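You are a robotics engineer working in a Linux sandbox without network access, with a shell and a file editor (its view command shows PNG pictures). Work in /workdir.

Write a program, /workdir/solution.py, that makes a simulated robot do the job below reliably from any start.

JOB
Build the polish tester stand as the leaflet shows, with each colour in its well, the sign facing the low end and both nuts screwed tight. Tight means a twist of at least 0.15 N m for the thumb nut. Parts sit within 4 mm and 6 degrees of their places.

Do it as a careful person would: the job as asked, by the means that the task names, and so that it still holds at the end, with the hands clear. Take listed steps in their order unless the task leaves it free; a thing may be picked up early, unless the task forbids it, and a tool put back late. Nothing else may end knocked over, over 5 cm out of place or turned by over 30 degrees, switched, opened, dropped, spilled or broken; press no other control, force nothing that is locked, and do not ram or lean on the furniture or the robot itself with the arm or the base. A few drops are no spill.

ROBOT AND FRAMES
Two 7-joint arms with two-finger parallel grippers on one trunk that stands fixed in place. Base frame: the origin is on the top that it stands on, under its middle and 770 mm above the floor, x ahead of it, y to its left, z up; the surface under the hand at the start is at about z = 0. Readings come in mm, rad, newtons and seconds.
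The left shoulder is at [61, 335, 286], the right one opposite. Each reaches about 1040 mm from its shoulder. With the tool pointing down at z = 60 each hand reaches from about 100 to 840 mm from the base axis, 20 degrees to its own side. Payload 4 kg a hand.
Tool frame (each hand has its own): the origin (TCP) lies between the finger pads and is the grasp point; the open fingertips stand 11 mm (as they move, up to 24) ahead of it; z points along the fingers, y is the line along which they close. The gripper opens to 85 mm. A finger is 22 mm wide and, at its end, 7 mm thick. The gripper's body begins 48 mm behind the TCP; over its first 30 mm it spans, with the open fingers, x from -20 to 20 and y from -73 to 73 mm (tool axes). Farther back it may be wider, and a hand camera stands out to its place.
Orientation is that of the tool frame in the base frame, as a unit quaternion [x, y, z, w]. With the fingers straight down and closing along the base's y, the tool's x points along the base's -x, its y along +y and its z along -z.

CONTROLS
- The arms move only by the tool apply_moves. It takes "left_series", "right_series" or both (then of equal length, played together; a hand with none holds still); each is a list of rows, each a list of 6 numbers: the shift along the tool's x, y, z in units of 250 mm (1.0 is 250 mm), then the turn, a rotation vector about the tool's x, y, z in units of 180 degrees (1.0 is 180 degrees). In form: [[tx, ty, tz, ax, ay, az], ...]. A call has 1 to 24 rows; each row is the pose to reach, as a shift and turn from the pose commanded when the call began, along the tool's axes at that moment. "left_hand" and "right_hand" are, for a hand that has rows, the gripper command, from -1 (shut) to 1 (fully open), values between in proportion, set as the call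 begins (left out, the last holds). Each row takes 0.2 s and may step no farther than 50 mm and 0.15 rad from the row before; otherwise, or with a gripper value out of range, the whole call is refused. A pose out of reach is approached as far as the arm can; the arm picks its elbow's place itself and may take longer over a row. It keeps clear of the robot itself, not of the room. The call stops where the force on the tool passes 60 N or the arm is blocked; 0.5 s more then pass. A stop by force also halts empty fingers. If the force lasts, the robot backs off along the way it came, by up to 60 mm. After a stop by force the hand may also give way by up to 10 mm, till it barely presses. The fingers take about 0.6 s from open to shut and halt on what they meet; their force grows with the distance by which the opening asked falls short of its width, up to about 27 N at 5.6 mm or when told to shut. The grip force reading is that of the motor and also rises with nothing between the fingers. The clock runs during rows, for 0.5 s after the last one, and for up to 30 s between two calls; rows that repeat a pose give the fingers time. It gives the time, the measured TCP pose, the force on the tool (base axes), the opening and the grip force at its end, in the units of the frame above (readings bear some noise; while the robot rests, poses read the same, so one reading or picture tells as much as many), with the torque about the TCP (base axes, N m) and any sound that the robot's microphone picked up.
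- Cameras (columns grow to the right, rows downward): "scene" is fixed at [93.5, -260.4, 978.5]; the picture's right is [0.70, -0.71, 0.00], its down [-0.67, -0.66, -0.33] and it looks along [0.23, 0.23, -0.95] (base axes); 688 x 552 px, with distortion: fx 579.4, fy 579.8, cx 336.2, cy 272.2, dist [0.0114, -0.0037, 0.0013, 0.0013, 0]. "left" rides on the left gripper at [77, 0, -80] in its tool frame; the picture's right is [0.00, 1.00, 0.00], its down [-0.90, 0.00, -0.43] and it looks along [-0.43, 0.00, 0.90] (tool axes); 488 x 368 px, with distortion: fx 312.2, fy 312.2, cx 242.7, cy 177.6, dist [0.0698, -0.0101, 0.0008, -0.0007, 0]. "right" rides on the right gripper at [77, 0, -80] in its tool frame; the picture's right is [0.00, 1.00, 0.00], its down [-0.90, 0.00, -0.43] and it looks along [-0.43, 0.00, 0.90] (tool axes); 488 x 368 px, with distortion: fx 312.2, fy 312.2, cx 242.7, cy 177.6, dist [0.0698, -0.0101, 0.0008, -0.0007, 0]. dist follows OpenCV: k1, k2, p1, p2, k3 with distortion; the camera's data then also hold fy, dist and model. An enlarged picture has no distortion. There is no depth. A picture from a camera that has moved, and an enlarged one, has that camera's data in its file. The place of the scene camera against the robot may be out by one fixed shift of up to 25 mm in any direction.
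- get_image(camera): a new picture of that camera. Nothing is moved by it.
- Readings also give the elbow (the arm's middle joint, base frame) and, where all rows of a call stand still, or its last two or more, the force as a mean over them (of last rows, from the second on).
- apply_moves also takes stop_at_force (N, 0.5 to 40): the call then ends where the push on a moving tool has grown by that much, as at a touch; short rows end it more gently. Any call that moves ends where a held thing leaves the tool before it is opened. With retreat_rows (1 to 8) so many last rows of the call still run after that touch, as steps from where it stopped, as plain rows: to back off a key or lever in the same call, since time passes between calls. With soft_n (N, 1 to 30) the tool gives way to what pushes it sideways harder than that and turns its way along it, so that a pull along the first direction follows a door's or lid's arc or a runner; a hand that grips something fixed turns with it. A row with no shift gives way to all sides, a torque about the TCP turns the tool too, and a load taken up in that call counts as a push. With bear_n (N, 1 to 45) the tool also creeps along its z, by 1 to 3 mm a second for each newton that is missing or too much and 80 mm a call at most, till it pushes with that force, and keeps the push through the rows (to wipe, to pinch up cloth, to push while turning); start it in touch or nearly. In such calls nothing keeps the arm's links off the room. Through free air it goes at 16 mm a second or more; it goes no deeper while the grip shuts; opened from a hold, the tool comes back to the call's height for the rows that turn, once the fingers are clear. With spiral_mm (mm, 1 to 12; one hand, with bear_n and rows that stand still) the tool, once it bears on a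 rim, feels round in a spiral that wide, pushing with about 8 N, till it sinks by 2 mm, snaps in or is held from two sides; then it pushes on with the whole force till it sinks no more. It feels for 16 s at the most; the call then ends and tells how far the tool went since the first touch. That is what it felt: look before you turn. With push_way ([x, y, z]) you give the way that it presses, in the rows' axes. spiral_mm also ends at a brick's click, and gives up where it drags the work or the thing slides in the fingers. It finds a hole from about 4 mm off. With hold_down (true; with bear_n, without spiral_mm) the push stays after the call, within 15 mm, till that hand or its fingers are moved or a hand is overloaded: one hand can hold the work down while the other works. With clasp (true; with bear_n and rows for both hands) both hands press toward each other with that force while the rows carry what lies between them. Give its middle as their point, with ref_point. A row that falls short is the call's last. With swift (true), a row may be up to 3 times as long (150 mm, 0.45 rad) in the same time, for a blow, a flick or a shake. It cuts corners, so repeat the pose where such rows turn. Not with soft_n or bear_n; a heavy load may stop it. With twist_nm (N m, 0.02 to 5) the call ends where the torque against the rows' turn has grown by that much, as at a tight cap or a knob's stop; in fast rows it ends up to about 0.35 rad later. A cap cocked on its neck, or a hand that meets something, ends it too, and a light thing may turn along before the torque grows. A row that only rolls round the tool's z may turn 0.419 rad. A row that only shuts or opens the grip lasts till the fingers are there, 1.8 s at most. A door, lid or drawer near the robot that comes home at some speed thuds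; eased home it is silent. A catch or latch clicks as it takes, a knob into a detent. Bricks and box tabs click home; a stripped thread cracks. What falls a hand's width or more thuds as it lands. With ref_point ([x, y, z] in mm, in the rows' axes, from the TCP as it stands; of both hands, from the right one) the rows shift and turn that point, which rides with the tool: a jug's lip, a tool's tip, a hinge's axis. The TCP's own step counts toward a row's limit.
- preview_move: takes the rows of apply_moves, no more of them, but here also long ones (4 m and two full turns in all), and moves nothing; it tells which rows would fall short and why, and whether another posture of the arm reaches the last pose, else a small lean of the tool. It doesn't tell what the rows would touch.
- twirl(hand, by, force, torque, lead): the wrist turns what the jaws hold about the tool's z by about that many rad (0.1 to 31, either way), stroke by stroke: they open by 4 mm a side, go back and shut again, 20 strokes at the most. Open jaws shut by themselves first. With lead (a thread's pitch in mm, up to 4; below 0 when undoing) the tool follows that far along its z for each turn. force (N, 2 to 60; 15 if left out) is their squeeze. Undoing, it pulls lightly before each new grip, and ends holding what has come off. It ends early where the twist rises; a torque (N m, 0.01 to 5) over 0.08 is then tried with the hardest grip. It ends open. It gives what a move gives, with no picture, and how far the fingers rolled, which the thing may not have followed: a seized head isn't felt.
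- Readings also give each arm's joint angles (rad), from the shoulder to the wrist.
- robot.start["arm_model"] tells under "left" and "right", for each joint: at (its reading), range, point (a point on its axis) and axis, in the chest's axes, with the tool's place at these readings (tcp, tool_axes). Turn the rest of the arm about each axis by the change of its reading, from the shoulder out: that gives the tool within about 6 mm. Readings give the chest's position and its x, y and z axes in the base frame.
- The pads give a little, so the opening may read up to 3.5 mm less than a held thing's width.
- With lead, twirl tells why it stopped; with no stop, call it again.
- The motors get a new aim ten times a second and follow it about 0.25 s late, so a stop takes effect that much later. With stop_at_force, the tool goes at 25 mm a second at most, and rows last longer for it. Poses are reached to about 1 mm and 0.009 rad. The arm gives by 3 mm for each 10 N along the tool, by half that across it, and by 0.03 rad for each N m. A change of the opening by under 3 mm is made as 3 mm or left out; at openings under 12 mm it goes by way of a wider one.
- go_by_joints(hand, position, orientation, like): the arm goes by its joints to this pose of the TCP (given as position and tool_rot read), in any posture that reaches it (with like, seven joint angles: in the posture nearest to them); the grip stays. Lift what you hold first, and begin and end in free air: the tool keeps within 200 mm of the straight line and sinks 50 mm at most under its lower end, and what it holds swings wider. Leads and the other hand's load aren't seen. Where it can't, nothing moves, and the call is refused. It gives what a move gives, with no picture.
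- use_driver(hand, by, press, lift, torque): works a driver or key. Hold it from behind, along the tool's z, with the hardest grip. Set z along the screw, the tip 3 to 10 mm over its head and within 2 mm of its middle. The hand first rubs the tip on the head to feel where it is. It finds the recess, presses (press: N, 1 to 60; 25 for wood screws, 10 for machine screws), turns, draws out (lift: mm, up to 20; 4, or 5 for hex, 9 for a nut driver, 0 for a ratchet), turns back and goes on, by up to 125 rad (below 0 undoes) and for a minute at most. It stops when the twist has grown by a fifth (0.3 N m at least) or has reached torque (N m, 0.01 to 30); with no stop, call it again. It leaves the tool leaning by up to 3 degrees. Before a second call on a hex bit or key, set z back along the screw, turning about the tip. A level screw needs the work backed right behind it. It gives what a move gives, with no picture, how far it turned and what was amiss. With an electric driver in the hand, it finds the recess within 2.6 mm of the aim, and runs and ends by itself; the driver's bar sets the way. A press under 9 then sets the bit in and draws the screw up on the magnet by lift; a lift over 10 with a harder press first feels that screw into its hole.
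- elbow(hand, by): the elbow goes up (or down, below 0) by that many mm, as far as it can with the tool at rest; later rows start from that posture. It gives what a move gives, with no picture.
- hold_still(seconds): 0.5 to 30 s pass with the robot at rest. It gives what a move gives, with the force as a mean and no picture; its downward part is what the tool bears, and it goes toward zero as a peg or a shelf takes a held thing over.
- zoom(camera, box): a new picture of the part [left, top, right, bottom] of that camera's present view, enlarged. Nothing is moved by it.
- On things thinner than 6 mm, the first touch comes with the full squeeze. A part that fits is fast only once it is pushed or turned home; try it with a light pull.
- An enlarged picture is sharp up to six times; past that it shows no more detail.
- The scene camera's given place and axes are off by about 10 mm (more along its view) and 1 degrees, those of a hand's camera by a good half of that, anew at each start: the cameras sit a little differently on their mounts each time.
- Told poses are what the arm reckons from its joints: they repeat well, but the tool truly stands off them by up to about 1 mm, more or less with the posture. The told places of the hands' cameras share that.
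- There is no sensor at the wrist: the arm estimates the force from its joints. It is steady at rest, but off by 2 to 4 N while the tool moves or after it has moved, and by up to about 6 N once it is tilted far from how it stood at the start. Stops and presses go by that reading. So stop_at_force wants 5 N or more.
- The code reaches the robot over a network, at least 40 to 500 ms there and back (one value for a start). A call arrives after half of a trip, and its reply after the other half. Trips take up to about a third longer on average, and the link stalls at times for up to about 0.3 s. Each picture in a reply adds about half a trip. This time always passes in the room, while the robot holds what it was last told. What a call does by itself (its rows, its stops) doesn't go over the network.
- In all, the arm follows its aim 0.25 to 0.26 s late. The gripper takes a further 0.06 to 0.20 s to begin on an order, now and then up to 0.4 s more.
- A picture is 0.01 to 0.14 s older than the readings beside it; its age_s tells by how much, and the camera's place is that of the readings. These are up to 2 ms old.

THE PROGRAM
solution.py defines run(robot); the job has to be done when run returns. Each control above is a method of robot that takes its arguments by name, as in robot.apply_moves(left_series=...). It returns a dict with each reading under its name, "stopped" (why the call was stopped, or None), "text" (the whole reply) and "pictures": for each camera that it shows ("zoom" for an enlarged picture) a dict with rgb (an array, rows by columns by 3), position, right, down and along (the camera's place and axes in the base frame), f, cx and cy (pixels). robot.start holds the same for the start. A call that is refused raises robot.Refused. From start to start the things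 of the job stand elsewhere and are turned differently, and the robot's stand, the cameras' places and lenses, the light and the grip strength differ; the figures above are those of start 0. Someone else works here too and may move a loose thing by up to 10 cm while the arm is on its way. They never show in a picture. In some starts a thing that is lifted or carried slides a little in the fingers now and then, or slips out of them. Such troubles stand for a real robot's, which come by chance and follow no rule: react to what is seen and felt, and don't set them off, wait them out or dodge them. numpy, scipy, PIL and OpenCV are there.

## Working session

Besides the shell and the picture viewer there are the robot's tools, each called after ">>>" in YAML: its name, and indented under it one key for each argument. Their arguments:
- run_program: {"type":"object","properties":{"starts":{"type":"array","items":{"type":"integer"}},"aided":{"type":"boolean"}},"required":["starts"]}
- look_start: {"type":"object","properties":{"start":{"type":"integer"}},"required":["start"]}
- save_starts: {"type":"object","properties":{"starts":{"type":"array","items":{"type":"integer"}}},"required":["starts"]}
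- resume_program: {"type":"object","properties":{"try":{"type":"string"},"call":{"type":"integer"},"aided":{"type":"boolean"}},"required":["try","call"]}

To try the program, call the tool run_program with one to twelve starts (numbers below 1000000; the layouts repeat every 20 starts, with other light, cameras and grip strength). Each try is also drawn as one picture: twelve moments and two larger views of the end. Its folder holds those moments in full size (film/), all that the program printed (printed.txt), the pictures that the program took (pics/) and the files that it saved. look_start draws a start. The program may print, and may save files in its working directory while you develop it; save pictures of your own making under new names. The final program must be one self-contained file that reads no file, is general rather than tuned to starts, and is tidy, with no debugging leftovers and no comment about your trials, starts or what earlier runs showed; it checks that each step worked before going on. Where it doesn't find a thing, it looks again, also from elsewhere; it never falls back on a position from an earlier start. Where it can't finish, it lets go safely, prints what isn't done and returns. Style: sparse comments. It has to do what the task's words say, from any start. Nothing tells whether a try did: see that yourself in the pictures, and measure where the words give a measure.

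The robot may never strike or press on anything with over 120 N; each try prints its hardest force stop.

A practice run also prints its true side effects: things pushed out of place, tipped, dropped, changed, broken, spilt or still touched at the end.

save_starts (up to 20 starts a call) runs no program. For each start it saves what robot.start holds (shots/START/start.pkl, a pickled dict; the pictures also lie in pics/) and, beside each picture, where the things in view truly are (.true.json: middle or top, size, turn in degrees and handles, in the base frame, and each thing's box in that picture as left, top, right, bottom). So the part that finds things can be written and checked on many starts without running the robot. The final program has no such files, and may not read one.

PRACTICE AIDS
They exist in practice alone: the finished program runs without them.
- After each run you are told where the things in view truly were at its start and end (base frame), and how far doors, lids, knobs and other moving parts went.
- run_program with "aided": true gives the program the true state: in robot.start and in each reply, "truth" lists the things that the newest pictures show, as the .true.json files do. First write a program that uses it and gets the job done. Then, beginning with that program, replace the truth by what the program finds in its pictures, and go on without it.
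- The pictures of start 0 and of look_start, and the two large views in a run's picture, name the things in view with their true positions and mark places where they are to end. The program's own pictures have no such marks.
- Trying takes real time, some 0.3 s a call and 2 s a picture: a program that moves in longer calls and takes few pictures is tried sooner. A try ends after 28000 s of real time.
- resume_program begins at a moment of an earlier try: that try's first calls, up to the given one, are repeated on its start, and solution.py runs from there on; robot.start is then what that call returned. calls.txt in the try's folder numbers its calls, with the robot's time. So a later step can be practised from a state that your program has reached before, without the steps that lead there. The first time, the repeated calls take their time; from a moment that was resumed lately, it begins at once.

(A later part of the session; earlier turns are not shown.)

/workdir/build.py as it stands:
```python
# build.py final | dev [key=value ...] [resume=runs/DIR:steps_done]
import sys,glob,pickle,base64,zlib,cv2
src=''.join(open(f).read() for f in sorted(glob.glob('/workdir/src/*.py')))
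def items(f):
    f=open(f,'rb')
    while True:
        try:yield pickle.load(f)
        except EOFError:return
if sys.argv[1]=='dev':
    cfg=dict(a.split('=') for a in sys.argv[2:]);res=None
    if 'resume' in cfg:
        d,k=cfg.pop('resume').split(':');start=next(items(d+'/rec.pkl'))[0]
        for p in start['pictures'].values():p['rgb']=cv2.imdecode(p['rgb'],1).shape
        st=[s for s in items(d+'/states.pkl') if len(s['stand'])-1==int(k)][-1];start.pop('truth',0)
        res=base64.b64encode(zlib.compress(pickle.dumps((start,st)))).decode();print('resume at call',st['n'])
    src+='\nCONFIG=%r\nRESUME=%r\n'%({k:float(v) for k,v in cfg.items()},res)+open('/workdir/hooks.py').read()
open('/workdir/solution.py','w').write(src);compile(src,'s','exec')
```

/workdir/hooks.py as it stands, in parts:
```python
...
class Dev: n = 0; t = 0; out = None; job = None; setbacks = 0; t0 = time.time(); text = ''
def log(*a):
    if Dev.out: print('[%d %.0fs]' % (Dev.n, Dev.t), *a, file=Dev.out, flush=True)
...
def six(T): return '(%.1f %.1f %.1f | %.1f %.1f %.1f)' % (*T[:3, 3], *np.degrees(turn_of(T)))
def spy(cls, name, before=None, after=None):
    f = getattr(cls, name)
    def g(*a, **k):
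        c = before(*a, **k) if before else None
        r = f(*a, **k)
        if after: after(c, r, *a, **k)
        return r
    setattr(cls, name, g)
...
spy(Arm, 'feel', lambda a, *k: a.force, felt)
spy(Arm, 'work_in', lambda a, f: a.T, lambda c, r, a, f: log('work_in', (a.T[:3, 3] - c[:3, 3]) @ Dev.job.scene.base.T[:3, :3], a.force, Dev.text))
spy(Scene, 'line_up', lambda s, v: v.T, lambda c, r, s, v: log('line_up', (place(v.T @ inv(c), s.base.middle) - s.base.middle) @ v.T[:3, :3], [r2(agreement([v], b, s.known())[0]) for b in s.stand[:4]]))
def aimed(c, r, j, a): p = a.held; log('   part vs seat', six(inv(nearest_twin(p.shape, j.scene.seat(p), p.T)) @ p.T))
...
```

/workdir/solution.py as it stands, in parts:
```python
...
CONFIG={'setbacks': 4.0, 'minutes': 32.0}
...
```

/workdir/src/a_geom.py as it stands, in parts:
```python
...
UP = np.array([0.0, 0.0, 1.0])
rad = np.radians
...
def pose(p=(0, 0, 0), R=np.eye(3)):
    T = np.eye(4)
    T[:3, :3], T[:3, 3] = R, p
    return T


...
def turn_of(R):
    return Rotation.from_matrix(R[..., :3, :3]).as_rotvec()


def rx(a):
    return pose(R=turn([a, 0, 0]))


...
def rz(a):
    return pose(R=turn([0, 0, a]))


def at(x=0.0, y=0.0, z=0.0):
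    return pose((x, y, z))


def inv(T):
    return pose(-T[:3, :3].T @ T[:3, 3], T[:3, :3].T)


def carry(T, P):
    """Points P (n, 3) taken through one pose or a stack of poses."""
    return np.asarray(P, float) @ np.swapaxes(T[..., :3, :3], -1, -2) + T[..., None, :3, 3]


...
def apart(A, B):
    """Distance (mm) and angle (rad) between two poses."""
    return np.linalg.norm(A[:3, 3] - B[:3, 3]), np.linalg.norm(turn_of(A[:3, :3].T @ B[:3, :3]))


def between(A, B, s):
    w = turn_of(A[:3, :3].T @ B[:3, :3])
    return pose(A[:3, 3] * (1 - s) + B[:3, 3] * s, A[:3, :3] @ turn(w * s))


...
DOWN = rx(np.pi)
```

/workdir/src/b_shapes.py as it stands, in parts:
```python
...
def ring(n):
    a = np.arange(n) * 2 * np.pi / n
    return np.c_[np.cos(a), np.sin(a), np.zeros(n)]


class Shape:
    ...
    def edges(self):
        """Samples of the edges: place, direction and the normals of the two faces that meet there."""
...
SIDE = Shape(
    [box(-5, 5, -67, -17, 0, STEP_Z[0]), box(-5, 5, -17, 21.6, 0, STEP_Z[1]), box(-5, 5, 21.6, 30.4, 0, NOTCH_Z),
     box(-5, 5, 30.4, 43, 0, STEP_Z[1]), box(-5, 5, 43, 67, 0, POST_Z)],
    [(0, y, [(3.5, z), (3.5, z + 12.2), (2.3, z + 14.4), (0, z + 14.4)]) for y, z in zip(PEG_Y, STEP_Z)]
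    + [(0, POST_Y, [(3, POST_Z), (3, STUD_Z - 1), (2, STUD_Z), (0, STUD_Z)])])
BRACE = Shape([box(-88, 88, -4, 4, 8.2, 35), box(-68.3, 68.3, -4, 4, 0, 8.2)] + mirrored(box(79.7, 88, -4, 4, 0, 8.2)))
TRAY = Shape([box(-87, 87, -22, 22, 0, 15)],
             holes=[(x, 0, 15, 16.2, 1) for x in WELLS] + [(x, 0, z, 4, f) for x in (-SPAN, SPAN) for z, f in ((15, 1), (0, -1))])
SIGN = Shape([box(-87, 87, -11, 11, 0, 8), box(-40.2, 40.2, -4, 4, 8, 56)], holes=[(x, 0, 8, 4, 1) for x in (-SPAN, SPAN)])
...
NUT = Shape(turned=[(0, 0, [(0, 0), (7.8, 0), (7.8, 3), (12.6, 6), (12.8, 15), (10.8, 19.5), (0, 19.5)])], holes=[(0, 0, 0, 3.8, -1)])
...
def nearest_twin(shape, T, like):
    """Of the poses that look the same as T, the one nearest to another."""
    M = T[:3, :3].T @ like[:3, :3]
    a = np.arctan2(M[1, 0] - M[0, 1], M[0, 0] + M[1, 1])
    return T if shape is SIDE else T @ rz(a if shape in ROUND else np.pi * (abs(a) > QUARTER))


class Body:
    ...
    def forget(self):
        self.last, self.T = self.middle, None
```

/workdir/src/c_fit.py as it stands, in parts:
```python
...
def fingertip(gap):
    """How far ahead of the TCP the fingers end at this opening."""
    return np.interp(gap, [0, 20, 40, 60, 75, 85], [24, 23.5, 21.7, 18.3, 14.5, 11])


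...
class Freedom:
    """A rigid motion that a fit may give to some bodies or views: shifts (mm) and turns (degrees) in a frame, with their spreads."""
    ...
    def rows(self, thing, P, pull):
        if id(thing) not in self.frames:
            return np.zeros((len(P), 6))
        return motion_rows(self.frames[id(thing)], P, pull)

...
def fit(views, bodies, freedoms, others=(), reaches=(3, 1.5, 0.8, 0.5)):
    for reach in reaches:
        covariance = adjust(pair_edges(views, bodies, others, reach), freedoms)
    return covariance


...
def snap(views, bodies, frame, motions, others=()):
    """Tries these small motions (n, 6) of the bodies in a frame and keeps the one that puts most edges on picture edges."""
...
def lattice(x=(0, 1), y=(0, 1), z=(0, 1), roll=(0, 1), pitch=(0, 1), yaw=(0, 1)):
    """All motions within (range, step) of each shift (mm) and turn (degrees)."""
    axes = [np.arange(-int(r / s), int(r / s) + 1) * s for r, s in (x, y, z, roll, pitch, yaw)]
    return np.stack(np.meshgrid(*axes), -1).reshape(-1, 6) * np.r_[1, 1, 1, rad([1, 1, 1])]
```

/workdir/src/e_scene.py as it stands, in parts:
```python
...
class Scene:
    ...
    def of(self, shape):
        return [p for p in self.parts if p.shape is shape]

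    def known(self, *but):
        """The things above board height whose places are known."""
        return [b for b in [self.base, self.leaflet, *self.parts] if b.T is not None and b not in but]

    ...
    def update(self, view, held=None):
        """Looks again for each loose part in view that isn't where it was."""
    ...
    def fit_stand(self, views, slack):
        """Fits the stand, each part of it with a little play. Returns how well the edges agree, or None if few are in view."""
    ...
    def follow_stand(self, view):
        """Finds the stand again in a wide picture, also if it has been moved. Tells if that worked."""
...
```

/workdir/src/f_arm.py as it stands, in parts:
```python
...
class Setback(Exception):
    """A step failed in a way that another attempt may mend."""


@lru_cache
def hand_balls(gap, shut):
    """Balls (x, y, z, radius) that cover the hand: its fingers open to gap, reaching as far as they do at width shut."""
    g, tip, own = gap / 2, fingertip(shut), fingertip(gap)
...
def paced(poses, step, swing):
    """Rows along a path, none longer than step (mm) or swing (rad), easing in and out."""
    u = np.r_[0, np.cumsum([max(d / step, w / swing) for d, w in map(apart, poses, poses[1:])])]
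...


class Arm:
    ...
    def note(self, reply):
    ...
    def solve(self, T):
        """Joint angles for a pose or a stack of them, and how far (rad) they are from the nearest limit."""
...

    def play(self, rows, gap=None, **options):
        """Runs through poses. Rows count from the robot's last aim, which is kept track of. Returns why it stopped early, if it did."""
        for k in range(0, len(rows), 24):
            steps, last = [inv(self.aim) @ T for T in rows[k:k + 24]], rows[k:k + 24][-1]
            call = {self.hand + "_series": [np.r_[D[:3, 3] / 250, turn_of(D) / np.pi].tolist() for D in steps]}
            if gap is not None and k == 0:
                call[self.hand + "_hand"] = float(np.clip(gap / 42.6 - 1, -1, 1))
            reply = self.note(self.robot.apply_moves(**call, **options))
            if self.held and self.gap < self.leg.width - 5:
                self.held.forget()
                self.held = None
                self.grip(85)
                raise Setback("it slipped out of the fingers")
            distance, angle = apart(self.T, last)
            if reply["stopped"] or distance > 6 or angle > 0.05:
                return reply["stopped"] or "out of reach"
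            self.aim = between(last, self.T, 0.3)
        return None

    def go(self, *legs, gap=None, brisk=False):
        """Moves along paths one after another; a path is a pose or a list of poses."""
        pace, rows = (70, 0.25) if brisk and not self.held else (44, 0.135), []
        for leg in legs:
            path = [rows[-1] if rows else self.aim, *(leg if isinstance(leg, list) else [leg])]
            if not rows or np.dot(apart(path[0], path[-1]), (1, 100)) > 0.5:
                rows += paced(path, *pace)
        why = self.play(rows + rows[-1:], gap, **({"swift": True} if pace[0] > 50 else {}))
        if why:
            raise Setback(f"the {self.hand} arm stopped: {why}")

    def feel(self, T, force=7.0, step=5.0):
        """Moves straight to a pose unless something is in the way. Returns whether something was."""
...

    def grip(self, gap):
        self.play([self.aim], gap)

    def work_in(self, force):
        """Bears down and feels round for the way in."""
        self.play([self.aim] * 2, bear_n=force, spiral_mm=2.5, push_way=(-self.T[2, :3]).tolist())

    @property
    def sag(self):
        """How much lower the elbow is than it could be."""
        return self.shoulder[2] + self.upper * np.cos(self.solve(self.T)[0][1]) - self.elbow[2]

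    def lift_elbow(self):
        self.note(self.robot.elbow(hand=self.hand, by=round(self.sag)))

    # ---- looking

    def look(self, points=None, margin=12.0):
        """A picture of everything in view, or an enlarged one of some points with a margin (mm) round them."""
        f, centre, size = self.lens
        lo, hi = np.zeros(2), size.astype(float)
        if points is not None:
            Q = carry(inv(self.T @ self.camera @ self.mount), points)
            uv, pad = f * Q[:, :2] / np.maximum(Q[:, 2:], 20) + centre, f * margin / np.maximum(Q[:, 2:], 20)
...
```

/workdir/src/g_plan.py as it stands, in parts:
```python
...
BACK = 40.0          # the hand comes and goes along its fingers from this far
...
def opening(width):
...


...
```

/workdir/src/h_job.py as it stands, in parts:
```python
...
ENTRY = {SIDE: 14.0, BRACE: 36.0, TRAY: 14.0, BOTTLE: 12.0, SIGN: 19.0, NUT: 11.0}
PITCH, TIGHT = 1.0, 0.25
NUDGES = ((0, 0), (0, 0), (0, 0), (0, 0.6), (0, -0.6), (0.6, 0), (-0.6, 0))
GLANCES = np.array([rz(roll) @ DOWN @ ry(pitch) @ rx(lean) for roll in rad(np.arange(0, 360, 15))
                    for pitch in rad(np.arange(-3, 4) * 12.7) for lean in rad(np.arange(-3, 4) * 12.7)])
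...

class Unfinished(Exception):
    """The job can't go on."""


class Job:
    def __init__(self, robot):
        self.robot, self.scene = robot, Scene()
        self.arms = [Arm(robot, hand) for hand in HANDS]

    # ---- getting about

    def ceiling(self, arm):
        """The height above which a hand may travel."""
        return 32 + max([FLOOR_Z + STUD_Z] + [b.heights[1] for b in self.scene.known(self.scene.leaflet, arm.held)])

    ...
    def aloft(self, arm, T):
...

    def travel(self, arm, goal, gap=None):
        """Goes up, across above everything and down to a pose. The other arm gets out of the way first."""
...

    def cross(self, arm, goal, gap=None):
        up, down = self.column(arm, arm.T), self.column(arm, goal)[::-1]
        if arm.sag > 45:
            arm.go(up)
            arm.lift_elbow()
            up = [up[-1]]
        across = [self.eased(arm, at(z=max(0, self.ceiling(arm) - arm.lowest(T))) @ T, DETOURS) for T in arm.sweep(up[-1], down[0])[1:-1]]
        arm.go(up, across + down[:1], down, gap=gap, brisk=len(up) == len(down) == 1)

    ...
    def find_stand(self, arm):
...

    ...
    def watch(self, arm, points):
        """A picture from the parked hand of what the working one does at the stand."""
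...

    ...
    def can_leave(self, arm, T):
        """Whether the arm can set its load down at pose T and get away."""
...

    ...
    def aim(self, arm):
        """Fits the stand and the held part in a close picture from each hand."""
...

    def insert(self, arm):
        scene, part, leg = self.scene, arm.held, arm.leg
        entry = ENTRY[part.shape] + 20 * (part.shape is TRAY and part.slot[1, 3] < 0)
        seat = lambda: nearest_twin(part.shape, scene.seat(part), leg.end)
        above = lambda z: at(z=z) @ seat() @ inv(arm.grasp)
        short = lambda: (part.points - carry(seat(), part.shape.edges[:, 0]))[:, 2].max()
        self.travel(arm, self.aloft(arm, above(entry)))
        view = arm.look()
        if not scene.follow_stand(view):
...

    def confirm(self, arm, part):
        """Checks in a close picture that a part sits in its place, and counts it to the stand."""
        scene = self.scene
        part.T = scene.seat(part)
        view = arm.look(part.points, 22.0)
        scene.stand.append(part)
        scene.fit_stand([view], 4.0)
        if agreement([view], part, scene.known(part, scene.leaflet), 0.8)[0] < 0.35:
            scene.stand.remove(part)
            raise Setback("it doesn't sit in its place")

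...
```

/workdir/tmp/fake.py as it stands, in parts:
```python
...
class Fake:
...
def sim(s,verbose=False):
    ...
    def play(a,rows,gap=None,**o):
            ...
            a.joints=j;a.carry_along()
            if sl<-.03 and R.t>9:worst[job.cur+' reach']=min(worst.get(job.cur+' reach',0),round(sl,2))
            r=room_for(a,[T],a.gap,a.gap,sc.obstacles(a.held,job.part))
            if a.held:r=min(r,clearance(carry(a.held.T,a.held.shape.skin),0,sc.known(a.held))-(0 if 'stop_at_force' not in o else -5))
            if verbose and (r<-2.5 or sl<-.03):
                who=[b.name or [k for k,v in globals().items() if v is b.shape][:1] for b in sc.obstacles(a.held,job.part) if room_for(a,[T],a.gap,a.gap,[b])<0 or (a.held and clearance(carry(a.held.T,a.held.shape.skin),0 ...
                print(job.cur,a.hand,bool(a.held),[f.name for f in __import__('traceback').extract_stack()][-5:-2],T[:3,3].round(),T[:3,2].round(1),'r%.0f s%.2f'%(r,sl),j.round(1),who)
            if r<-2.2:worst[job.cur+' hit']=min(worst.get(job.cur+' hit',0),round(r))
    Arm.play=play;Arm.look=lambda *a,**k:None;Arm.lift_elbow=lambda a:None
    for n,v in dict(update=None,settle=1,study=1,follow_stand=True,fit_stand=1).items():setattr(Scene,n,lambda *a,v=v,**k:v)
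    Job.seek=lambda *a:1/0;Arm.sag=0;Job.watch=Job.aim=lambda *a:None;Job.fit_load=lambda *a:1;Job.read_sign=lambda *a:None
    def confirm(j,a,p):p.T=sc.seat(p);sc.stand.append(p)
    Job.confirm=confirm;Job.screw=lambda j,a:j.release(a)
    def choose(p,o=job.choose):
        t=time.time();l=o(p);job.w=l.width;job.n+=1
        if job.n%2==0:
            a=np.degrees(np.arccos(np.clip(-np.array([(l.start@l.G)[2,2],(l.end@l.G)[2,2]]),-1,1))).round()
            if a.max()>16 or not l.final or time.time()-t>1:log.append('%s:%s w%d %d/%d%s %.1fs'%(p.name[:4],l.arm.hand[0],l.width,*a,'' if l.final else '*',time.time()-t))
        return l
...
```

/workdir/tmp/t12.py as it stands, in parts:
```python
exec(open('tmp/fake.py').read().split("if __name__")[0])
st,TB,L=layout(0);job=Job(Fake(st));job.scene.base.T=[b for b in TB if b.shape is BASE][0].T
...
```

```bash
cd /workdir; cp -r src tmp/src_011; python3 - <<'E'
import re
p='src/f_arm.py';s=open(p).read()
a=s.index('    def play(self, rows');b=s.index('    def go(self, *legs')
s=s[:a]+'''    def play(self, rows, gap=None, **options):
        """Runs through poses. Rows count from the robot's last aim, which is kept track of. Returns why it stopped early, if it did."""
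        for k in range(0, len(rows), 24):
            steps, last = [inv(self.aim) @ T for T in rows[k:k + 24]], rows[k:k + 24][-1]
            call = {self.hand + "_series": [np.r_[D[:3, 3] / 250, turn_of(D) / np.pi].tolist() for D in steps]}
            if gap is not None and k == 0:
                call[self.hand + "_hand"] = float(np.clip(gap / 42.6 - 1, -1, 1))
            reply = self.note(self.robot.apply_moves(**call, **options))
            if self.held and (self.gap < self.leg.width - 5 or "left the tool" in (reply["stopped"] or "")):
                part, self.held = self.held, None
                part.forget()
                self.grip(max(self.gap, opening(self.leg.width)))
                raise Slip("it slipped out of the fingers")
            distance, angle = apart(self.T, last)
            if reply["stopped"] or distance > 7 or angle > 0.06:
                return reply["stopped"] or "it fell short"
            self.aim = last
        return None

'''+s[b:]
s=s.replace('''            raise Setback(f"the {self.hand} arm stopped: {why}")
''','''            raise Setback(f"the {self.hand} arm stopped: {why}")
        self.aim = between(self.aim, self.T, 0.3)
''')
a=s.index('    def work_in(self');b=s.index('    # ---- looking')
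s=s[:a]+'''    def wiggle(self, radii):
        """Bears lightly on what the load has met and circles, wider each time, till it sinks. Tells if it did."""
        height, down = self.T[2, 3], at(z=-2.5) @ self.aim
        for radius in radii:
            self.play([at(*radius * d) @ down for d in ring(10)[[*range(10), 0]]] + [down])
            if self.T[2, 3] < height - 1.4:
                return True
        return False

    @property
    def sag(self):
        """How much lower the elbow is than it could be."""
        return self.shoulder[2] + self.upper * np.cos(self.solve(self.T)[0][1]) - self.elbow[2]

    @property
    def is_cramped(self):
        return self.sag > 45 or abs(self.joints[2]) > 1.0

    def straighten(self):
        """Brings the arm back to its plain posture with the elbow up. The tool ends where it is."""
        if self.sag > 45:
            self.note(self.robot.elbow(hand=self.hand, by=round(self.sag)))
        if abs(self.joints[2]) > 0.6:
            with suppress(self.robot.Refused):
                self.note(self.robot.go_by_joints(hand=self.hand, position=self.T[:3, 3].tolist(), like=(self.solve(self.T)[0] * self.signs).tolist(),
                                                  orientation=Rotation.from_matrix(self.T[:3, :3]).as_quat().tolist()))

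'''+s[b:]
s=s.replace('''    """A step failed in a way that another attempt may mend."""
''','''    """A step failed in a way that another attempt may mend."""


class Slip(Setback):
    """A held part fell."""
''')
open(p,'w').write(s)
p='src/a_geom.py';s=open(p).read()
s="from contextlib import suppress\n"+s
open(p,'w').write(s)

p='src/h_job.py';s=open(p).read()
s=s.replace('''        if arm.sag > 45:
            arm.go(up)
            arm.lift_elbow()
            up = [up[-1]]
''','''        if arm.is_cramped:
            arm.go(up)
            arm.straighten()
            up = [up[-1]]
''')
s=s.replace('''NUDGES = ((0, 0), (0, 0), (0, 0), (0, 0.6), (0, -0.6), (0.6, 0), (-0.6, 0))
''','''STROKE = rad(110)
# How a side enters its slot, low end first: shift across and along, height of that end over the rim, slant in degrees.
LEAD_IN = [(0, 2.5, 3, 2), (0, 2.5, -0.5, 2), (0, 2.5, -2.5, 2)] + [(x, 2.5, -2.5, 2) for x in (2, 4, 2, 0, -2, -4, -2, 0, 1.5, 0)]
LEAD_IN += [(0, 0, -2.5, 2), (0, -1.5, -2.5, 2), (0, -1.5, -4.5, 2), (0, -1.5, -7, 2), (0, -1, -7, 1), (0, 0, -7, 0)]
''')
a=s.index('    def insert(self, arm):');b=s.index('    def confirm(self')
s=s[:a]+'''    def lower(self, arm, seat, entry, depth):
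        """Brings the held part down to within some depth of its seat, working it in wherever it meets a rim."""
        part, tool = arm.held, seat @ inv(arm.grasp)
        if part.shape is SIDE:
            path = [seat @ at(x, y - 67, entry + z) @ rx(rad(a)) @ at(y=67) @ inv(arm.grasp) for x, y, z, a in LEAD_IN]
            arm.go(path[0])
            arm.play(path[1:], stop_at_force=12)
        else:
            arm.go(at(z=entry + 4) @ tool)
        for _ in range(5):
            arm.feel(at(z=-3) @ tool, 7.0, 2.0)
            if shortfall(part, seat) < depth or part.shape is SIDE or not arm.wiggle((2.0, 3.0, 4.0)):
                break
            tool = at(*((arm.T @ arm.grasp)[:2, 3] - seat[:2, 3])) @ seat @ inv(arm.grasp)
        return shortfall(part, seat) < depth

    def insert(self, arm):
        scene, part, leg = self.scene, arm.held, arm.leg
        entry = ENTRY[part.shape] + 20 * (part.shape is TRAY and part.slot[1, 3] < 0)
        depth = 7.5 if part.shape is NUT else 3.0
        seat = lambda: nearest_twin(part.shape, scene.seat(part), leg.end)
        above = lambda z: at(z=z) @ seat() @ inv(arm.grasp)
        self.travel(arm, self.aloft(arm, above(entry)))
        view = arm.look()
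        if not scene.follow_stand(view):
            self.find_stand(arm)
        scene.update(view, part)
        if self.can_leave(arm, seat()):
            self.travel(arm, above(entry + 26))
            self.aim(arm)
            sure = np.dot(apart(arm.T, above(entry + 26)), (1, 150)) < 5
            for attempt in range(5):
                if attempt or not sure:
                    arm.go(at(z=max(0, entry + 9 - part.T[2, 3] + seat()[2, 3])) @ arm.T, above(entry + 9))
                    self.aim(arm)
                if self.lower(arm, seat(), entry, depth):
                    self.aim(arm)
                    if shortfall(part, seat()) < depth:
                        return
            arm.go(at(z=entry + 9) @ arm.T)
        leg.final, leg.end = False, None
        raise Setback("it doesn't go in from this grip")

    def screw(self, arm):
        """Turns the nut, stroke by stroke and clear of the sign, till it is tight."""
        scene, nut, gap = self.scene, arm.held, arm.leg.width + 9
        arm.held = None
        arm.grip(gap)
        hold = pose((0, 0, 8 + fingertip(arm.leg.width)), DOWN[:3, :3])
        hold = min((hold, hold @ rz(np.pi)), key=lambda G: abs(arm.solve(scene.seat(nut) @ G)[0][6]))
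        for stroke in range(40):
            if stroke % 5 == 4:
                self.gauge(arm, nut)
            arc = [scene.seat(nut) @ hold @ rz(a * STROKE) for a in np.linspace(-0.5, 0.5, 6)]
            if stroke:
                arm.play([arm.aim] * 3 + roll(arm.aim, arc[0]) + arc[:1], gap)
            else:
                start = arm.solve(arc[0])[0][6] - arm.solve(arm.aim)[0][6]
                arm.play(roll(arm.aim, arm.aim @ rz(start / 2)) + roll(arm.aim @ rz(start / 2), arc[0]) + arc[:1])
            arm.grip(0)
            if abs(arm.gap - arm.leg.width) > 4:
                raise Setback("the nut isn't on its stud")
            if arm.play([arc[0] @ inv(arc[0]) @ T for T in arc[1:]], twist_nm=0.2):
                arm.play([arm.aim] * 3 + roll(arm.aim, arc[1]) + arc[1:2], gap)
                reply = arm.note(self.robot.twirl(hand=arm.hand, by=0.8, force=25, torque=TIGHT))
                if reply["stopped"]:
                    break
        self.gauge(arm, nut)
        arm.go(arm.T @ at(z=-BACK))
        return nut

    def gauge(self, arm, nut):
        """How far a nut stands above its seat."""
        scene = self.scene
        height = nut.T[2, 3] - scene.seat(nut)[2, 3]
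        own = arm.look(np.r_[nut.points, nut.points - 40 * UP], 30.0)
        scene.fit_stand([own], 4.0)
        views, others = [own, self.watch(arm, nut.points)], scene.known(nut, scene.leaflet)
        nut.T = at(z=height) @ scene.seat(nut)
        snap(views, [nut], nut.T, lattice(z=(7, 0.25)), others)
        fit(views, [nut], [Freedom([nut], nut.T, (0.4, 0.4, 1), 0.2)], others, (1, 0.6, 0.5))
        return nut.T[2, 3] - scene.seat(nut)[2, 3]

'''+s[b:]
s=s.replace('''class Unfinished(Exception):
    """The job can't go on."""
''','''class Unfinished(Exception):
    """The job can't go on."""


def shortfall(part, seat):
    """How far the highest-standing end of a part is above its seat."""
    return (part.points - carry(seat, part.shape.edges[:, 0]))[:, 2].max()


def roll(A, B):
    """Rows that roll the tool about its axis from pose A to about pose B, and one that ends there exactly."""
    angle = turn_of(inv(A) @ B)[2]
    return [A @ rz(a) for a in np.linspace(0, angle, 2 + int(abs(angle) / 0.41))[1:]] + paced([A @ rz(angle), B], 10, 0.1)
''')
s=s.replace('''arm.play([arc[0] @ inv(arc[0]) @ T for T in arc[1:]], twist_nm=0.2)''','''arm.play(arc[1:], twist_nm=0.2)''')
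s=s.replace(''' + roll(arm.aim, arc[0]) + arc[:1], gap)''',''' + roll(arm.aim, arc[0]), gap)''').replace(''' + roll(arm.aim, arc[1]) + arc[1:2], gap)''',''' + roll(arm.aim, arc[1]), gap)''').replace('''arc[0]) + arc[:1])''','''arc[0]))''')
open(p,'w').write(s)

p='hooks.py';s=open(p).read()
a=s.index("spy(Arm, 'work_in'");b=s.index("spy(Scene, 'line_up'")
s=s[:a]+'''spy(Arm, 'wiggle', lambda a, f: (a.T, Dev.n), lambda c, r, a, f: log('wiggle', r, Dev.n - c[1], (a.T[:3, 3] - c[0][:3, 3]) @ Dev.job.scene.base.T[:3, :3], a.force))
spy(Job, 'gauge', None, lambda c, r, j, a, n: log('gauge %.2f' % r, six(inv(j.scene.seat(n)) @ n.T)))
def played(c, r, a, rows, gap=None, **k):
    if 'twist_nm' in k: log('stroke', r, 'torque %.2f -> %.2f' % (c[0][2], a.torque[2]), 'rolled %.2f' % turn_of(inv(c[1]) @ a.T)[2], a.force, 'gap %.1f' % a.gap)
    if k.get('stop_at_force') == 12: log('lead-in', r, a.force)
spy(Arm, 'play', lambda a, *k, **kk: (a.torque, a.T), played)
plain_lower = Job.lower
def drilled(j, arm, seat, entry, depth):
    p = arm.held; n = int(CONFIG.get('drill', 0) * {SIDE: 1, BRACE: 1.5, TRAY: 0.5, SIGN: 0.75}.get(p.shape, 0))
    rng = np.random.default_rng(Dev.n)
    while getattr(p, 'drills', 0) < n:
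        p.drills = getattr(p, 'drills', 0) + 1
        off = rng.normal(0, 0.8 if p.shape in (SIDE, BRACE) else 1.5, 2); t = Dev.t; g = arm.grasp
        ok = plain_lower(j, arm, seat @ at(*off) @ rz(rad(rng.normal(0, 0.2))), entry, depth); t = Dev.t - t
        base = j.scene.base.T; j.aim(arm); seat = nearest_twin(p.shape, j.scene.seat(p), seat)
        log('DRILL', p.name, off, ok, 'short %.1f' % shortfall(p, seat), 't %.0f' % t, 'slip', six(inv(g) @ arm.grasp), 'base', six(inv(base) @ j.scene.base.T))
        arm.go(at(z=max(0, entry + 9 - p.T[2, 3] + seat[2, 3])) @ arm.T, at(z=entry + 9) @ seat @ inv(arm.grasp)); j.aim(arm)
        seat = nearest_twin(p.shape, j.scene.seat(p), seat)
    return plain_lower(j, arm, seat, entry, depth)
Job.lower = drilled
'''+s[b:]
open(p,'w').write(s)
p='tmp/fake.py';s=open(p).read()
s=s.replace("Arm.lift_elbow=lambda a:None","Arm.straighten=lambda a:None").replace("Arm.sag=0;","Arm.is_cramped=False;")
open(p,'w').write(s)
E
grep -n "rx(rad(a))" src/h_job.py; python3 tmp/fake.py 2; python3 build.py dev drill=4 setbacks=8 minutes=60
```

```text
329:            path = [seat @ at(x, y - 67, entry + z) @ rx(rad(a)) @ at(y=67) @ inv(arm.grasp) for x, y, z, a in LEAD_IN]
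2 t=389  {'red  hit': -2, 'oran hit': -2, 'yell hit': -2, 'gree hit': -2, 'blue hit': -2, 'purp hit': -2}
```

>>> run_program:
  starts: [41,42,45,46]
  aided: true

```text
start 41: the program ran to its end; ended at 1002 s after 623 calls; force stops 0; side effects: none; picture: runs/012_start41/film.png
truly, at the start (base frame, mm): tester stand base middle [380.0, -93.0, 14.0], turned 93.0 degrees; stepped side middle [405.0, -380.0, 93.0], turned -90.0 degrees; stepped side middle [405.0, -435.0, 93.0], turned -90.0 degrees; well tray middle [299.0, 155.0, 16.0], turned -86.0 degrees; notched brace middle [368.0, 160.0, 26.0], turned -86.0 degrees; header sign middle [457.0, 212.0, 36.0], turned -96.0 degrees; red polish tester middle [399.0, -322.0, 44.0], turned -85.0 degrees; orange polish tester middle [461.0, -339.0, 44.0], turned 174.0 degrees; yellow polish tester middle [362.0, -237.0, 44.0], turned -4.0 degrees; green polish tester middle [494.0, -266.0, 44.0], turned -26.0 degrees; blue polish tester middle [275.0, -250.0, 44.0], turned -90.0 degrees; purple polish tester middle [273.0, -300.0, 44.0], turned -14.0 degrees; thumb nut middle [294.0, -373.0, 18.0], turned -113.0 degrees; thumb nut middle [247.0, -435.0, 18.0], turned 28.0 degrees; polish board middle [365.0, -340.0, 10.0], turned -90.0 degrees; stand parts board middle [335.0, 157.0, 10.0], turned -86.0 degrees
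truly, at the end (base frame, mm): tester stand base middle [381.0, -93.0, 14.0], turned 93.0 degrees; stepped side middle [385.0, -168.0, 99.0], turned 93.0 degrees; well tray middle [424.0, -91.0, 56.0], turned -87.0 degrees; stepped side middle [376.0, -20.0, 99.0], turned 93.0 degrees; well tray middle [270.0, 95.0, 16.0], turned -120.0 degrees; notched brace middle [358.0, -116.0, 62.0], turned -88.0 degrees; header sign middle [457.0, 212.0, 36.0], turned -96.0 degrees; red polish tester middle [399.0, -322.0, 44.0], turned -85.0 degrees; orange polish tester middle [461.0, -339.0, 44.0], turned 174.0 degrees; yellow polish tester middle [362.0, -237.0, 44.0], turned -4.0 degrees; green polish tester middle [494.0, -266.0, 44.0], turned -26.0 degrees; blue polish tester middle [275.0, -250.0, 44.0], turned -90.0 degrees; purple polish tester middle [273.0, -300.0, 44.0], turned -14.0 degrees; thumb nut middle [294.0, -373.0, 18.0], turned -113.0 degrees; thumb nut middle [247.0, -435.0, 18.0], turned 28.0 degrees; white drawer unit top drawer middle [330.0, -814.0, 211.0], slid to -0.0 (shut 0.0, open 250.0)
truly, parts that move: white drawer unit top drawer slides from 0 (shut) to 250 (open) mm: -0 at the start, -0 to -0 on the way, -0 at the end; white drawer unit middle drawer slides from 0 (shut) to 250 (open) mm: 0 at the start, 0 to 0 on the way, 0 at the end
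tray: it doesn't go in from this grip
tray: it doesn't go in from this grip
tray: it doesn't go in from this grip
tray: it doesn't go in from this grip
tray: it doesn't go in from this grip
Not done: the tray couldn't be fitted

start 42: the program ran to its end; ended at 1266 s after 727 calls; force stops 0; side effects: none; picture: runs/012_start42/film.png
truly, at the start (base frame, mm): tester stand base middle [317.0, 45.0, 14.0], turned 156.0 degrees; stepped side middle [355.0, -280.0, 93.0], turned -90.0 degrees; well tray middle [189.0, 298.0, 16.0], turned -63.0 degrees; stepped side middle [355.0, -335.0, 93.0], turned -90.0 degrees; well tray middle [296.0, 320.0, 16.0], turned -75.0 degrees; notched brace middle [350.0, 308.0, 26.0], turned -84.0 degrees; header sign middle [420.0, 315.0, 36.0], turned -84.0 degrees; red polish tester middle [411.0, -187.0, 44.0], turned -122.0 degrees; orange polish tester middle [210.0, -227.0, 44.0], turned -99.0 degrees; yellow polish tester middle [300.0, -150.0, 44.0], turned -90.0 degrees; green polish tester middle [401.0, -245.0, 44.0], turned -84.0 degrees; blue polish tester middle [225.0, -150.0, 44.0], turned -90.0 degrees; purple polish tester middle [300.0, -210.0, 44.0], turned -90.0 degrees; thumb nut middle [225.0, -287.0, 18.0], turned -100.0 degrees; thumb nut middle [220.0, -335.0, 18.0], turned -90.0 degrees; polish board middle [315.0, -240.0, 10.0], turned -90.0 degrees
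truly, at the end (base frame, mm): tester stand base middle [316.0, 46.0, 14.0], turned 156.0 degrees; stepped side middle [384.0, 16.0, 99.0], turned 156.0 degrees; well tray middle [333.0, 85.0, 56.0], turned 156.0 degrees; stepped side middle [248.0, 76.0, 99.0], turned 156.0 degrees; well tray middle [313.0, 37.0, 90.0], turned -24.0 degrees; notched brace middle [306.0, 22.0, 64.0], turned -24.0 degrees; header sign middle [294.0, -6.0, 192.0], turned 156.0 degrees; red polish tester middle [375.0, 65.0, 88.0], turned 49.0 degrees; orange polish tester middle [334.0, 85.0, 88.0], turned -3.0 degrees; yellow polish tester middle [293.0, 104.0, 88.0], turned 67.0 degrees; green polish tester middle [354.0, 17.0, 122.0], turned 111.0 degrees; blue polish tester middle [314.0, 36.0, 122.0], turned -99.0 degrees; purple polish tester middle [271.0, 56.0, 122.0], turned -53.0 degrees; thumb nut middle [226.0, 25.0, 182.0], turned 12.0 degrees; thumb nut middle [362.0, -35.0, 182.0], turned 21.0 degrees; white drawer unit top drawer middle [280.0, -714.0, 211.0], slid to -0.0 (shut 0.0, open 250.0)
truly, parts that move: white drawer unit top drawer slides from 0 (shut) to 250 (open) mm: -0 at the start, -0 to -0 on the way, -0 at the end

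start 45: the program crashed; ended at 23 s after 9 calls; force stops 1, the hardest at 60 N; side effects: none; picture: runs/012_start45/film.png
truly, at the start (base frame, mm): tester stand base middle [328.0, 93.0, 14.0], turned -63.0 degrees; stepped side middle [405.0, -230.0, 93.0], turned -90.0 degrees; well tray middle [227.0, 337.0, 16.0], turned -90.0 degrees; stepped side middle [405.0, -285.0, 93.0], turned -90.0 degrees; well tray middle [300.0, 352.0, 16.0], turned -90.0 degrees; notched brace middle [371.0, 337.0, 26.0], turned -90.0 degrees; header sign middle [464.0, 334.0, 36.0], turned -102.0 degrees; red polish tester middle [487.0, -152.0, 44.0], turned -154.0 degrees; orange polish tester middle [526.0, -91.0, 33.0], turned 90.0 degrees; yellow polish tester middle [350.0, -100.0, 44.0], turned -90.0 degrees; green polish tester middle [174.0, -134.0, 16.0], turned 94.0 degrees; blue polish tester middle [409.0, -147.0, 44.0], turned 175.0 degrees; purple polish tester middle [286.0, -119.0, 44.0], turned 112.0 degrees; thumb nut middle [345.0, -181.0, 18.0], turned 55.0 degrees; thumb nut middle [293.0, -304.0, 18.0], turned 162.0 degrees; polish board middle [365.0, -190.0, 10.0], turned -90.0 degrees
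truly, at the end (base frame, mm): tester stand base middle [328.0, 93.0, 14.0], turned -63.0 degrees; stepped side middle [405.0, -230.0, 93.0], turned -90.0 degrees; well tray middle [227.0, 337.0, 16.0], turned -90.0 degrees; stepped side middle [405.0, -285.0, 93.0], turned -90.0 degrees; well tray middle [300.0, 352.0, 16.0], turned -90.0 degrees; notched brace middle [371.0, 337.0, 26.0], turned -90.0 degrees; header sign middle [464.0, 334.0, 36.0], turned -102.0 degrees; red polish tester middle [487.0, -152.0, 44.0], turned -154.0 degrees; orange polish tester middle [526.0, -91.0, 33.0], turned 90.0 degrees; yellow polish tester middle [350.0, -100.0, 44.0], turned -90.0 degrees; green polish tester middle [174.0, -134.0, 16.0], turned 94.0 degrees; blue polish tester middle [409.0, -147.0, 44.0], turned 175.0 degrees; purple polish tester middle [286.0, -119.0, 44.0], turned 112.0 degrees; thumb nut middle [345.0, -181.0, 18.0], turned 55.0 degrees; thumb nut middle [293.0, -304.0, 18.0], turned 162.0 degrees; white drawer unit middle [330.0, -674.0, 143.0], turned 180.0 degrees
Not done: the right arm stopped: it fell short
Traceback (most recent call last):
  File "solution.py", line 1828, in run
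    try: plain_run(rec)
         ~~~~~~~~~^^^^^
  File "solution.py", line 1712, in run
    job.park(arm)
    ~~~~~~~~^^^^^
  File "solution.py", line 1330, in park
    self.cross(arm, self.vantage(arm, target, np.linalg.norm(ray), ray, twist=0, aim=0.35), 85)
    ~~~~~~~~~~^^^^^^^^^^^^^^^^^^^^^^^^^^^^^^^^^^^^^^^^^^^^^^^^^^^^^^^^^^^^^^^^^^^^^^^^^^^^^^^^^
  File "solution.py", line 1324, in cross
    arm.go(up, across + down[:1], down, gap=gap, brisk=len(up) == len(down) == 1)
    ~~~~~~^^^^^^^^^^^^^^^^^^^^^^^^^^^^^^^^^^^^^^^^^^^^^^^^^^^^^^^^^^^^^^^^^^^^^^^
  File "solution.py", line 1046, in go
    raise Setback(f"the {self.hand} arm stopped: {why}")
<run_path>.Setback: the right arm stopped: stopped in row 3 (right hand): the force on the tool passed its limit at 60 N (the readings are from after the stop); the commanded pose is now the measured one

start 46: the program ran to its end; ended at 1286 s after 774 calls; force stops 0; side effects: none; picture: runs/012_start46/film.png
truly, at the start (base frame, mm): tester stand base middle [211.0, -126.0, 14.0], turned 150.0 degrees; stepped side middle [305.0, -430.0, 93.0], turned -90.0 degrees; well tray middle [125.0, 155.0, 16.0], turned 71.0 degrees; stepped side middle [305.0, -485.0, 93.0], turned -90.0 degrees; well tray middle [218.0, 113.0, 16.0], turned -90.0 degrees; notched brace middle [288.0, 114.0, 26.0], turned -90.0 degrees; header sign middle [434.0, 123.0, 8.0], turned -94.0 degrees; red polish tester middle [311.0, -287.0, 44.0], turned -155.0 degrees; orange polish tester middle [154.0, -334.0, 44.0], turned 2.0 degrees; yellow polish tester middle [374.0, -353.0, 44.0], turned -157.0 degrees; green polish tester middle [249.0, -290.0, 44.0], turned -50.0 degrees; blue polish tester middle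 [286.0, -387.0, 44.0], turned -159.0 degrees; purple polish tester middle [220.0, -384.0, 44.0], turned -178.0 degrees; thumb nut middle [170.0, -425.0, 18.0], turned -90.0 degrees; thumb nut middle [164.0, -504.0, 18.0], turned -134.0 degrees; leaflet middle [547.0, -51.0, 133.0], turned -95.0 degrees
truly, at the end (base frame, mm): tester stand base middle [212.0, -127.0, 14.0], turned 151.0 degrees; stepped side middle [278.0, -164.0, 99.0], turned 151.0 degrees; well tray middle [208.0, -135.0, 90.0], turned -29.0 degrees; stepped side middle [147.0, -91.0, 99.0], turned 151.0 degrees; well tray middle [233.0, -91.0, 56.0], turned 151.0 degrees; notched brace middle [200.0, -150.0, 64.0], turned -29.0 degrees; header sign middle [186.0, -175.0, 192.0], turned 151.0 degrees; red polish tester middle [273.0, -113.0, 88.0], turned 78.0 degrees; orange polish tester middle [234.0, -91.0, 88.0], turned -105.0 degrees; yellow polish tester middle [196.0, -68.0, 88.0], turned 46.0 degrees; green polish tester middle [248.0, -158.0, 122.0], turned 174.0 degrees; blue polish tester middle [209.0, -136.0, 122.0], turned -114.0 degrees; purple polish tester middle [168.0, -114.0, 122.0], turned -73.0 degrees; thumb nut middle [251.0, -212.0, 182.0], turned 145.0 degrees; thumb nut middle [120.0, -139.0, 182.0], turned -141.0 degrees; hair roller middle [250.0, -754.0, 133.0], turned 180.0 degrees
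```

```bash
cd /workdir; grep -h DRILL runs/012_start4*/log.txt | sed 's/^\[[0-9]* [0-9]*s\] DRILL//' | sort -s -k1,1 | cut -c1-140
```

```text
 brace [-0.2  0.1] True short 4.6 t 16 slip (0.7 0.1 0.1 | 0.1 -1.3 0.0) base (-0.7 -0.1 0.1 | 0.1 0.1 -0.1)
 brace [-1.2 -0.1] False short 5.1 t 26 slip (0.1 0.1 -0.3 | 0.2 -1.5 -0.1) base (-0.4 -0.3 -0.2 | 0.1 0.1 -0.2)
 brace [0.5 1.3] False short 5.1 t 20 slip (0.2 0.0 -0.6 | 0.0 -2.0 -0.2) base (-0.6 -0.4 -0.1 | 0.1 -0.0 -0.1)
 brace [-1.  -1.1] False short 5.3 t 28 slip (-0.3 0.2 -0.3 | 0.4 -0.0 -0.2) base (1.3 -0.5 -0.2 | 0.1 0.1 -0.2)
 brace [-0.  -1.1] True short 3.5 t 21 slip (0.4 0.1 1.4 | 0.1 -0.3 -0.1) base (-1.0 -0.0 -0.3 | 0.0 0.0 -0.0)
 brace [0.2 0.1] False short 9.5 t 24 slip (-0.5 0.0 1.4 | 0.2 -0.0 0.2) base (0.1 -0.1 -0.2 | 0.0 0.0 0.1)
 brace [-0.8 -0. ] False short 7.5 t 16 slip (0.7 0.2 0.1 | 0.2 0.0 -0.1) base (-0.4 0.3 0.3 | 0.1 0.0 -0.3)
 brace [ 0.1 -0.5] True short -0.4 t 16 slip (-0.3 -0.1 0.4 | -0.2 0.1 -0.1) base (0.6 0.3 0.2 | 0.1 -0.1 -0.2)
 brace [-0.2 -2.2] False short 5.8 t 30 slip (-1.1 0.4 -1.7 | 0.1 0.6 -0.2) base (-1.9 0.7 0.8 | 0.2 -0.1 0.7)
 brace [0.4 0.3] True short -0.4 t 12 slip (-0.5 0.1 0.2 | 0.1 0.1 -0.0) base (1.1 0.3 0.7 | 0.0 -0.0 -0.2)
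 brace [0.3 1. ] True short -0.4 t 12 slip (-0.4 0.2 0.5 | 0.2 0.3 -0.0) base (0.6 0.1 0.3 | 0.1 -0.1 -0.1)
 brace [-0.7 -0.6] True short -0.5 t 19 slip (-0.3 0.1 0.4 | 0.1 0.0 -0.1) base (0.9 0.3 0.4 | 0.1 -0.0 -0.2)
 brace [-0.3  1.5] True short 0.1 t 14 slip (0.3 -0.1 -0.1 | -0.2 0.1 -0.0) base (0.6 0.2 0.2 | -0.1 -0.1 -0.0)
 brace [2.2 1.2] False short 8.7 t 22 slip (0.0 0.0 0.5 | -0.1 -0.1 0.1) base (-0.2 0.2 -0.1 | 0.2 -0.0 -0.1)
 brace [0.8 0.4] True short 0.3 t 21 slip (0.3 -0.0 0.2 | -0.1 -0.1 0.0) base (0.2 0.1 0.1 | 0.1 -0.1 -0.0)
 brace [-1.4  0.4] False short 8.0 t 32 slip (-1.0 -0.0 0.1 | -0.2 -0.1 -0.0) base (-1.1 -0.3 0.1 | 0.0 -0.1 0.2)
 brace [-1.2  1.6] False short 28.3 t 20 slip (-0.2 0.1 0.3 | 0.0 -0.0 0.1) base (-0.9 0.1 -0.1 | 0.1 -0.1 0.1)
 brace [-0.8 -0. ] False short 8.7 t 23 slip (-0.2 0.1 0.6 | -0.0 -0.3 0.1) base (2.6 -0.1 0.4 | 0.1 -0.0 -0.0)
 side [-0.4 -0.5] True short 0.8 t 8 slip (0.1 0.3 -0.0 | 0.1 -0.0 0.1) base (-0.3 -0.3 -0.2 | -0.1 -0.0 0.1)
 side [ 0.7 -0.1] True short 1.1 t 7 slip (0.0 -0.8 0.4 | -0.4 0.1 0.2) base (-0.3 -0.4 -0.3 | -0.1 -0.0 0.1)
 side [0.4 0.6] True short 0.6 t 8 slip (0.2 -0.3 0.2 | -0.0 -0.1 0.0) base (0.1 -0.3 0.4 | -0.1 -0.0 -0.1)
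 side [ 0.4 -0. ] True short 1.1 t 7 slip (0.2 -0.5 0.5 | -0.3 0.1 0.3) base (0.0 -0.2 -0.1 | -0.1 -0.0 -0.1)
 side [-0.9  0.2] True short 1.0 t 8 slip (0.3 -0.2 0.5 | -0.0 -0.1 0.2) base (-0.1 -0.3 0.0 | -0.1 0.1 0.1)
 side [ 0.4 -0.8] True short 0.9 t 7 slip (0.0 -0.0 0.1 | 0.1 0.0 0.1) base (0.1 -0.2 -0.1 | -0.0 0.1 -0.1)
 side [0.6 0.6] True short 0.9 t 8 slip (0.0 0.0 0.1 | 0.1 0.0 0.1) base (-0.1 0.1 -0.2 | 0.0 -0.0 0.0)
 side [0.9 1.8] True short 1.5 t 8 slip (-0.3 -0.1 0.2 | 0.0 0.2 0.1) base (0.1 -0.2 -0.1 | 0.0 -0.0 0.0)
 side [-1.   0.2] True short 0.6 t 8 slip (0.4 -0.5 0.9 | -0.3 -0.1 0.0) base (-0.1 -0.1 0.7 | -0.1 -0.0 -0.3)
 side [ 0.4 -1.1] True short 0.6 t 8 slip (-0.5 -0.2 0.6 | -0.2 0.2 -0.2) base (0.3 -0.3 0.5 | -0.0 -0.0 0.1)
 side [ 0.1 -0.9] True short 0.9 t 8 slip (-0.2 -0.3 0.8 | -0.2 0.0 -0.1) base (-0.1 -0.2 0.6 | -0.0 -0.0 -0.2)
 side [-1.  -0.6] True short 0.7 t 8 slip (-0.1 -0.2 1.4 | -0.2 -0.0 -0.2) base (-0.3 -0.2 1.1 | -0.0 -0.0 -0.1)
 side [-0.2 -0.2] True short 0.5 t 9 slip (-0.0 -0.0 -0.3 | 0.0 0.1 -0.1) base (0.2 0.0 -0.1 | -0.1 0.1 -0.2)
 side [ 0.1 -0.4] True short 0.2 t 9 slip (-0.4 0.0 0.1 | 0.1 0.3 0.1) base (0.2 0.1 0.0 | -0.0 -0.1 -0.3)
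 side [0.7 0.2] True short 0.5 t 9 slip (-0.3 0.0 -0.0 | 0.0 0.2 0.1) base (0.2 0.3 0.2 | -0.0 -0.0 -0.2)
 side [-0.9  0. ] True short 1.0 t 9 slip (3.0 -0.2 0.2 | -0.2 -1.2 0.6) base (2.8 0.1 -0.2 | -0.0 0.1 -0.1)
 side [ 0.1 -0.6] True short 1.3 t 8 slip (0.1 -0.4 0.4 | -0.1 0.0 0.1) base (0.1 -0.3 -0.1 | -0.0 0.0 0.2)
 side [-0.7 -0.9] True short 1.2 t 8 slip (0.1 -0.5 0.5 | -0.1 0.0 0.2) base (-0.6 -0.2 -0.1 | -0.0 0.0 0.3)
 side [1.1 1. ] True short 0.7 t 8 slip (-0.5 -0.3 -0.4 | -0.2 0.2 -0.1) base (-0.1 -0.1 -0.1 | -0.0 0.0 -0.0)
 side [ 0.3 -0.3] True short 1.2 t 8 slip (-0.2 -0.4 0.6 | -0.1 0.1 0.1) base (-0.1 0.3 0.0 | 0.0 -0.0 0.1)
 side [-0.2 -0.7] True short 1.4 t 8 slip (0.2 -0.6 0.6 | 0.1 -0.0 0.1) base (0.1 0.4 -0.0 | -0.0 -0.0 0.0)
 side [-0.5  0.1] True short 1.7 t 8 slip (-0.0 -1.6 0.8 | -0.4 -0.0 0.0) base (0.0 -0.0 0.0 | 0.0 -0.0 0.0)
 side [0.4 0.6] True short 2.5 t 8 slip (0.2 -2.5 1.2 | -0.5 -0.0 0.3) base (0.1 0.2 0.0 | 0.0 -0.0 -0.0)
 side [-0.7  0.6] True short 1.1 t 8 slip (0.4 -0.9 0.7 | -0.0 -0.1 0.1) base (-0.2 -0.1 0.1 | 0.0 0.0 -0.0)
 sign [4.  1.5] False short 19.5 t 14 slip (-0.2 -0.3 0.3 | -0.2 -0.0 -0.2) base (0.1 -0.0 -0.2 | 0.0 0.1 -0.0)
 sign [ 0.5 -0.1] True short 1.0 t 6 slip (-0.0 0.1 -0.1 | 0.0 -0.5 0.1) base (-0.3 -0.1 -0.2 | -0.0 0.0 0.2)
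 sign [-1.3  0.6] True short 0.4 t 6 slip (-0.0 -0.3 -0.3 | -0.2 0.2 -0.3) base (-0.7 0.2 -0.4 | -0.0 0.1 0.2)
 sign [-0.   1.7] True short 1.0 t 13 slip (-0.1 0.1 -1.2 | -0.5 0.2 -0.0) base (0.7 0.1 -1.2 | 0.1 -0.0 0.1)
 sign [ 0.2 -1.4] True short 0.8 t 6 slip (0.0 0.1 -0.7 | -0.2 0.1 0.1) base (0.3 0.3 -0.9 | 0.1 -0.1 0.2)
 sign [-0.5 -0.6] True short 0.9 t 6 slip (-0.2 0.2 -1.0 | -0.3 0.1 0.1) base (0.2 0.2 -1.5 | 0.1 -0.0 0.1)
 tray [0.1 1.6] True short 1.0 t 6 slip (0.0 -0.1 0.1 | -0.0 0.1 -0.1) base (-0.2 3.3 0.4 | 0.1 0.0 -0.1)
 tray [-0.4  0.6] False short 1.2 t 15 slip (-0.1 -0.2 -2.7 | 0.1 0.3 -0.0) base (-0.2 1.2 0.1 | 0.1 0.0 -0.5)
 tray [ 0.6 -2.4] False short 8.1 t 17 slip (0.4 -0.1 0.1 | -0.2 -2.4 0.1) base (-0.6 0.1 -0.1 | -0.1 -0.0 0.2)
 tray [-1.5 -0.1] False short 14.1 t 12 slip (0.1 -0.0 0.1 | 0.1 -0.8 -0.1) base (0.3 -0.5 0.3 | 0.0 0.0 -0.2)
 tray [-1.  0.] True short 0.9 t 7 slip (0.1 0.0 0.5 | -0.0 0.1 0.0) base (-0.0 -0.3 0.6 | -0.1 -0.1 0.0)
 tray [-1.8  1.3] True short 0.8 t 7 slip (-0.0 -0.0 0.6 | -0.0 0.1 0.0) base (0.1 -0.2 0.6 | -0.0 -0.1 0.1)
 tray [ 2.4 -2.8] False short 14.3 t 13 slip (-0.2 -0.0 0.1 | -0.1 0.0 0.0) base (1.3 -0.2 -0.0 | -0.0 0.0 -0.0)
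 tray [-2.  -0.1] True short 0.3 t 9 slip (-0.0 0.0 0.0 | 0.0 0.0 -0.1) base (-0.2 -0.2 -0.0 | -0.1 0.0 -0.0)
 tray [-0.9 -1.2] True short 1.9 t 7 slip (-0.0 -0.0 -0.2 | 0.2 0.1 -0.0) base (-0.4 0.5 -0.5 | 0.0 0.0 -0.1)
 tray [-0.7  0.6] True short 1.4 t 6 slip (-0.5 0.0 0.3 | 0.2 0.0 -0.0) base (-0.9 -0.3 0.1 | -0.1 0.0 -0.1)
 tray [1.8 0.4] True short 0.3 t 4 slip (0.0 0.0 -0.0 | 0.1 -0.1 0.1) base (0.2 -0.2 0.0 | -0.0 -0.0 0.1)
 tray [ 0.1 -0. ] True short 0.2 t 4 slip (0.1 0.0 0.0 | 0.1 -0.1 0.1) base (0.5 -0.2 0.3 | 0.1 -0.0 0.1)
```

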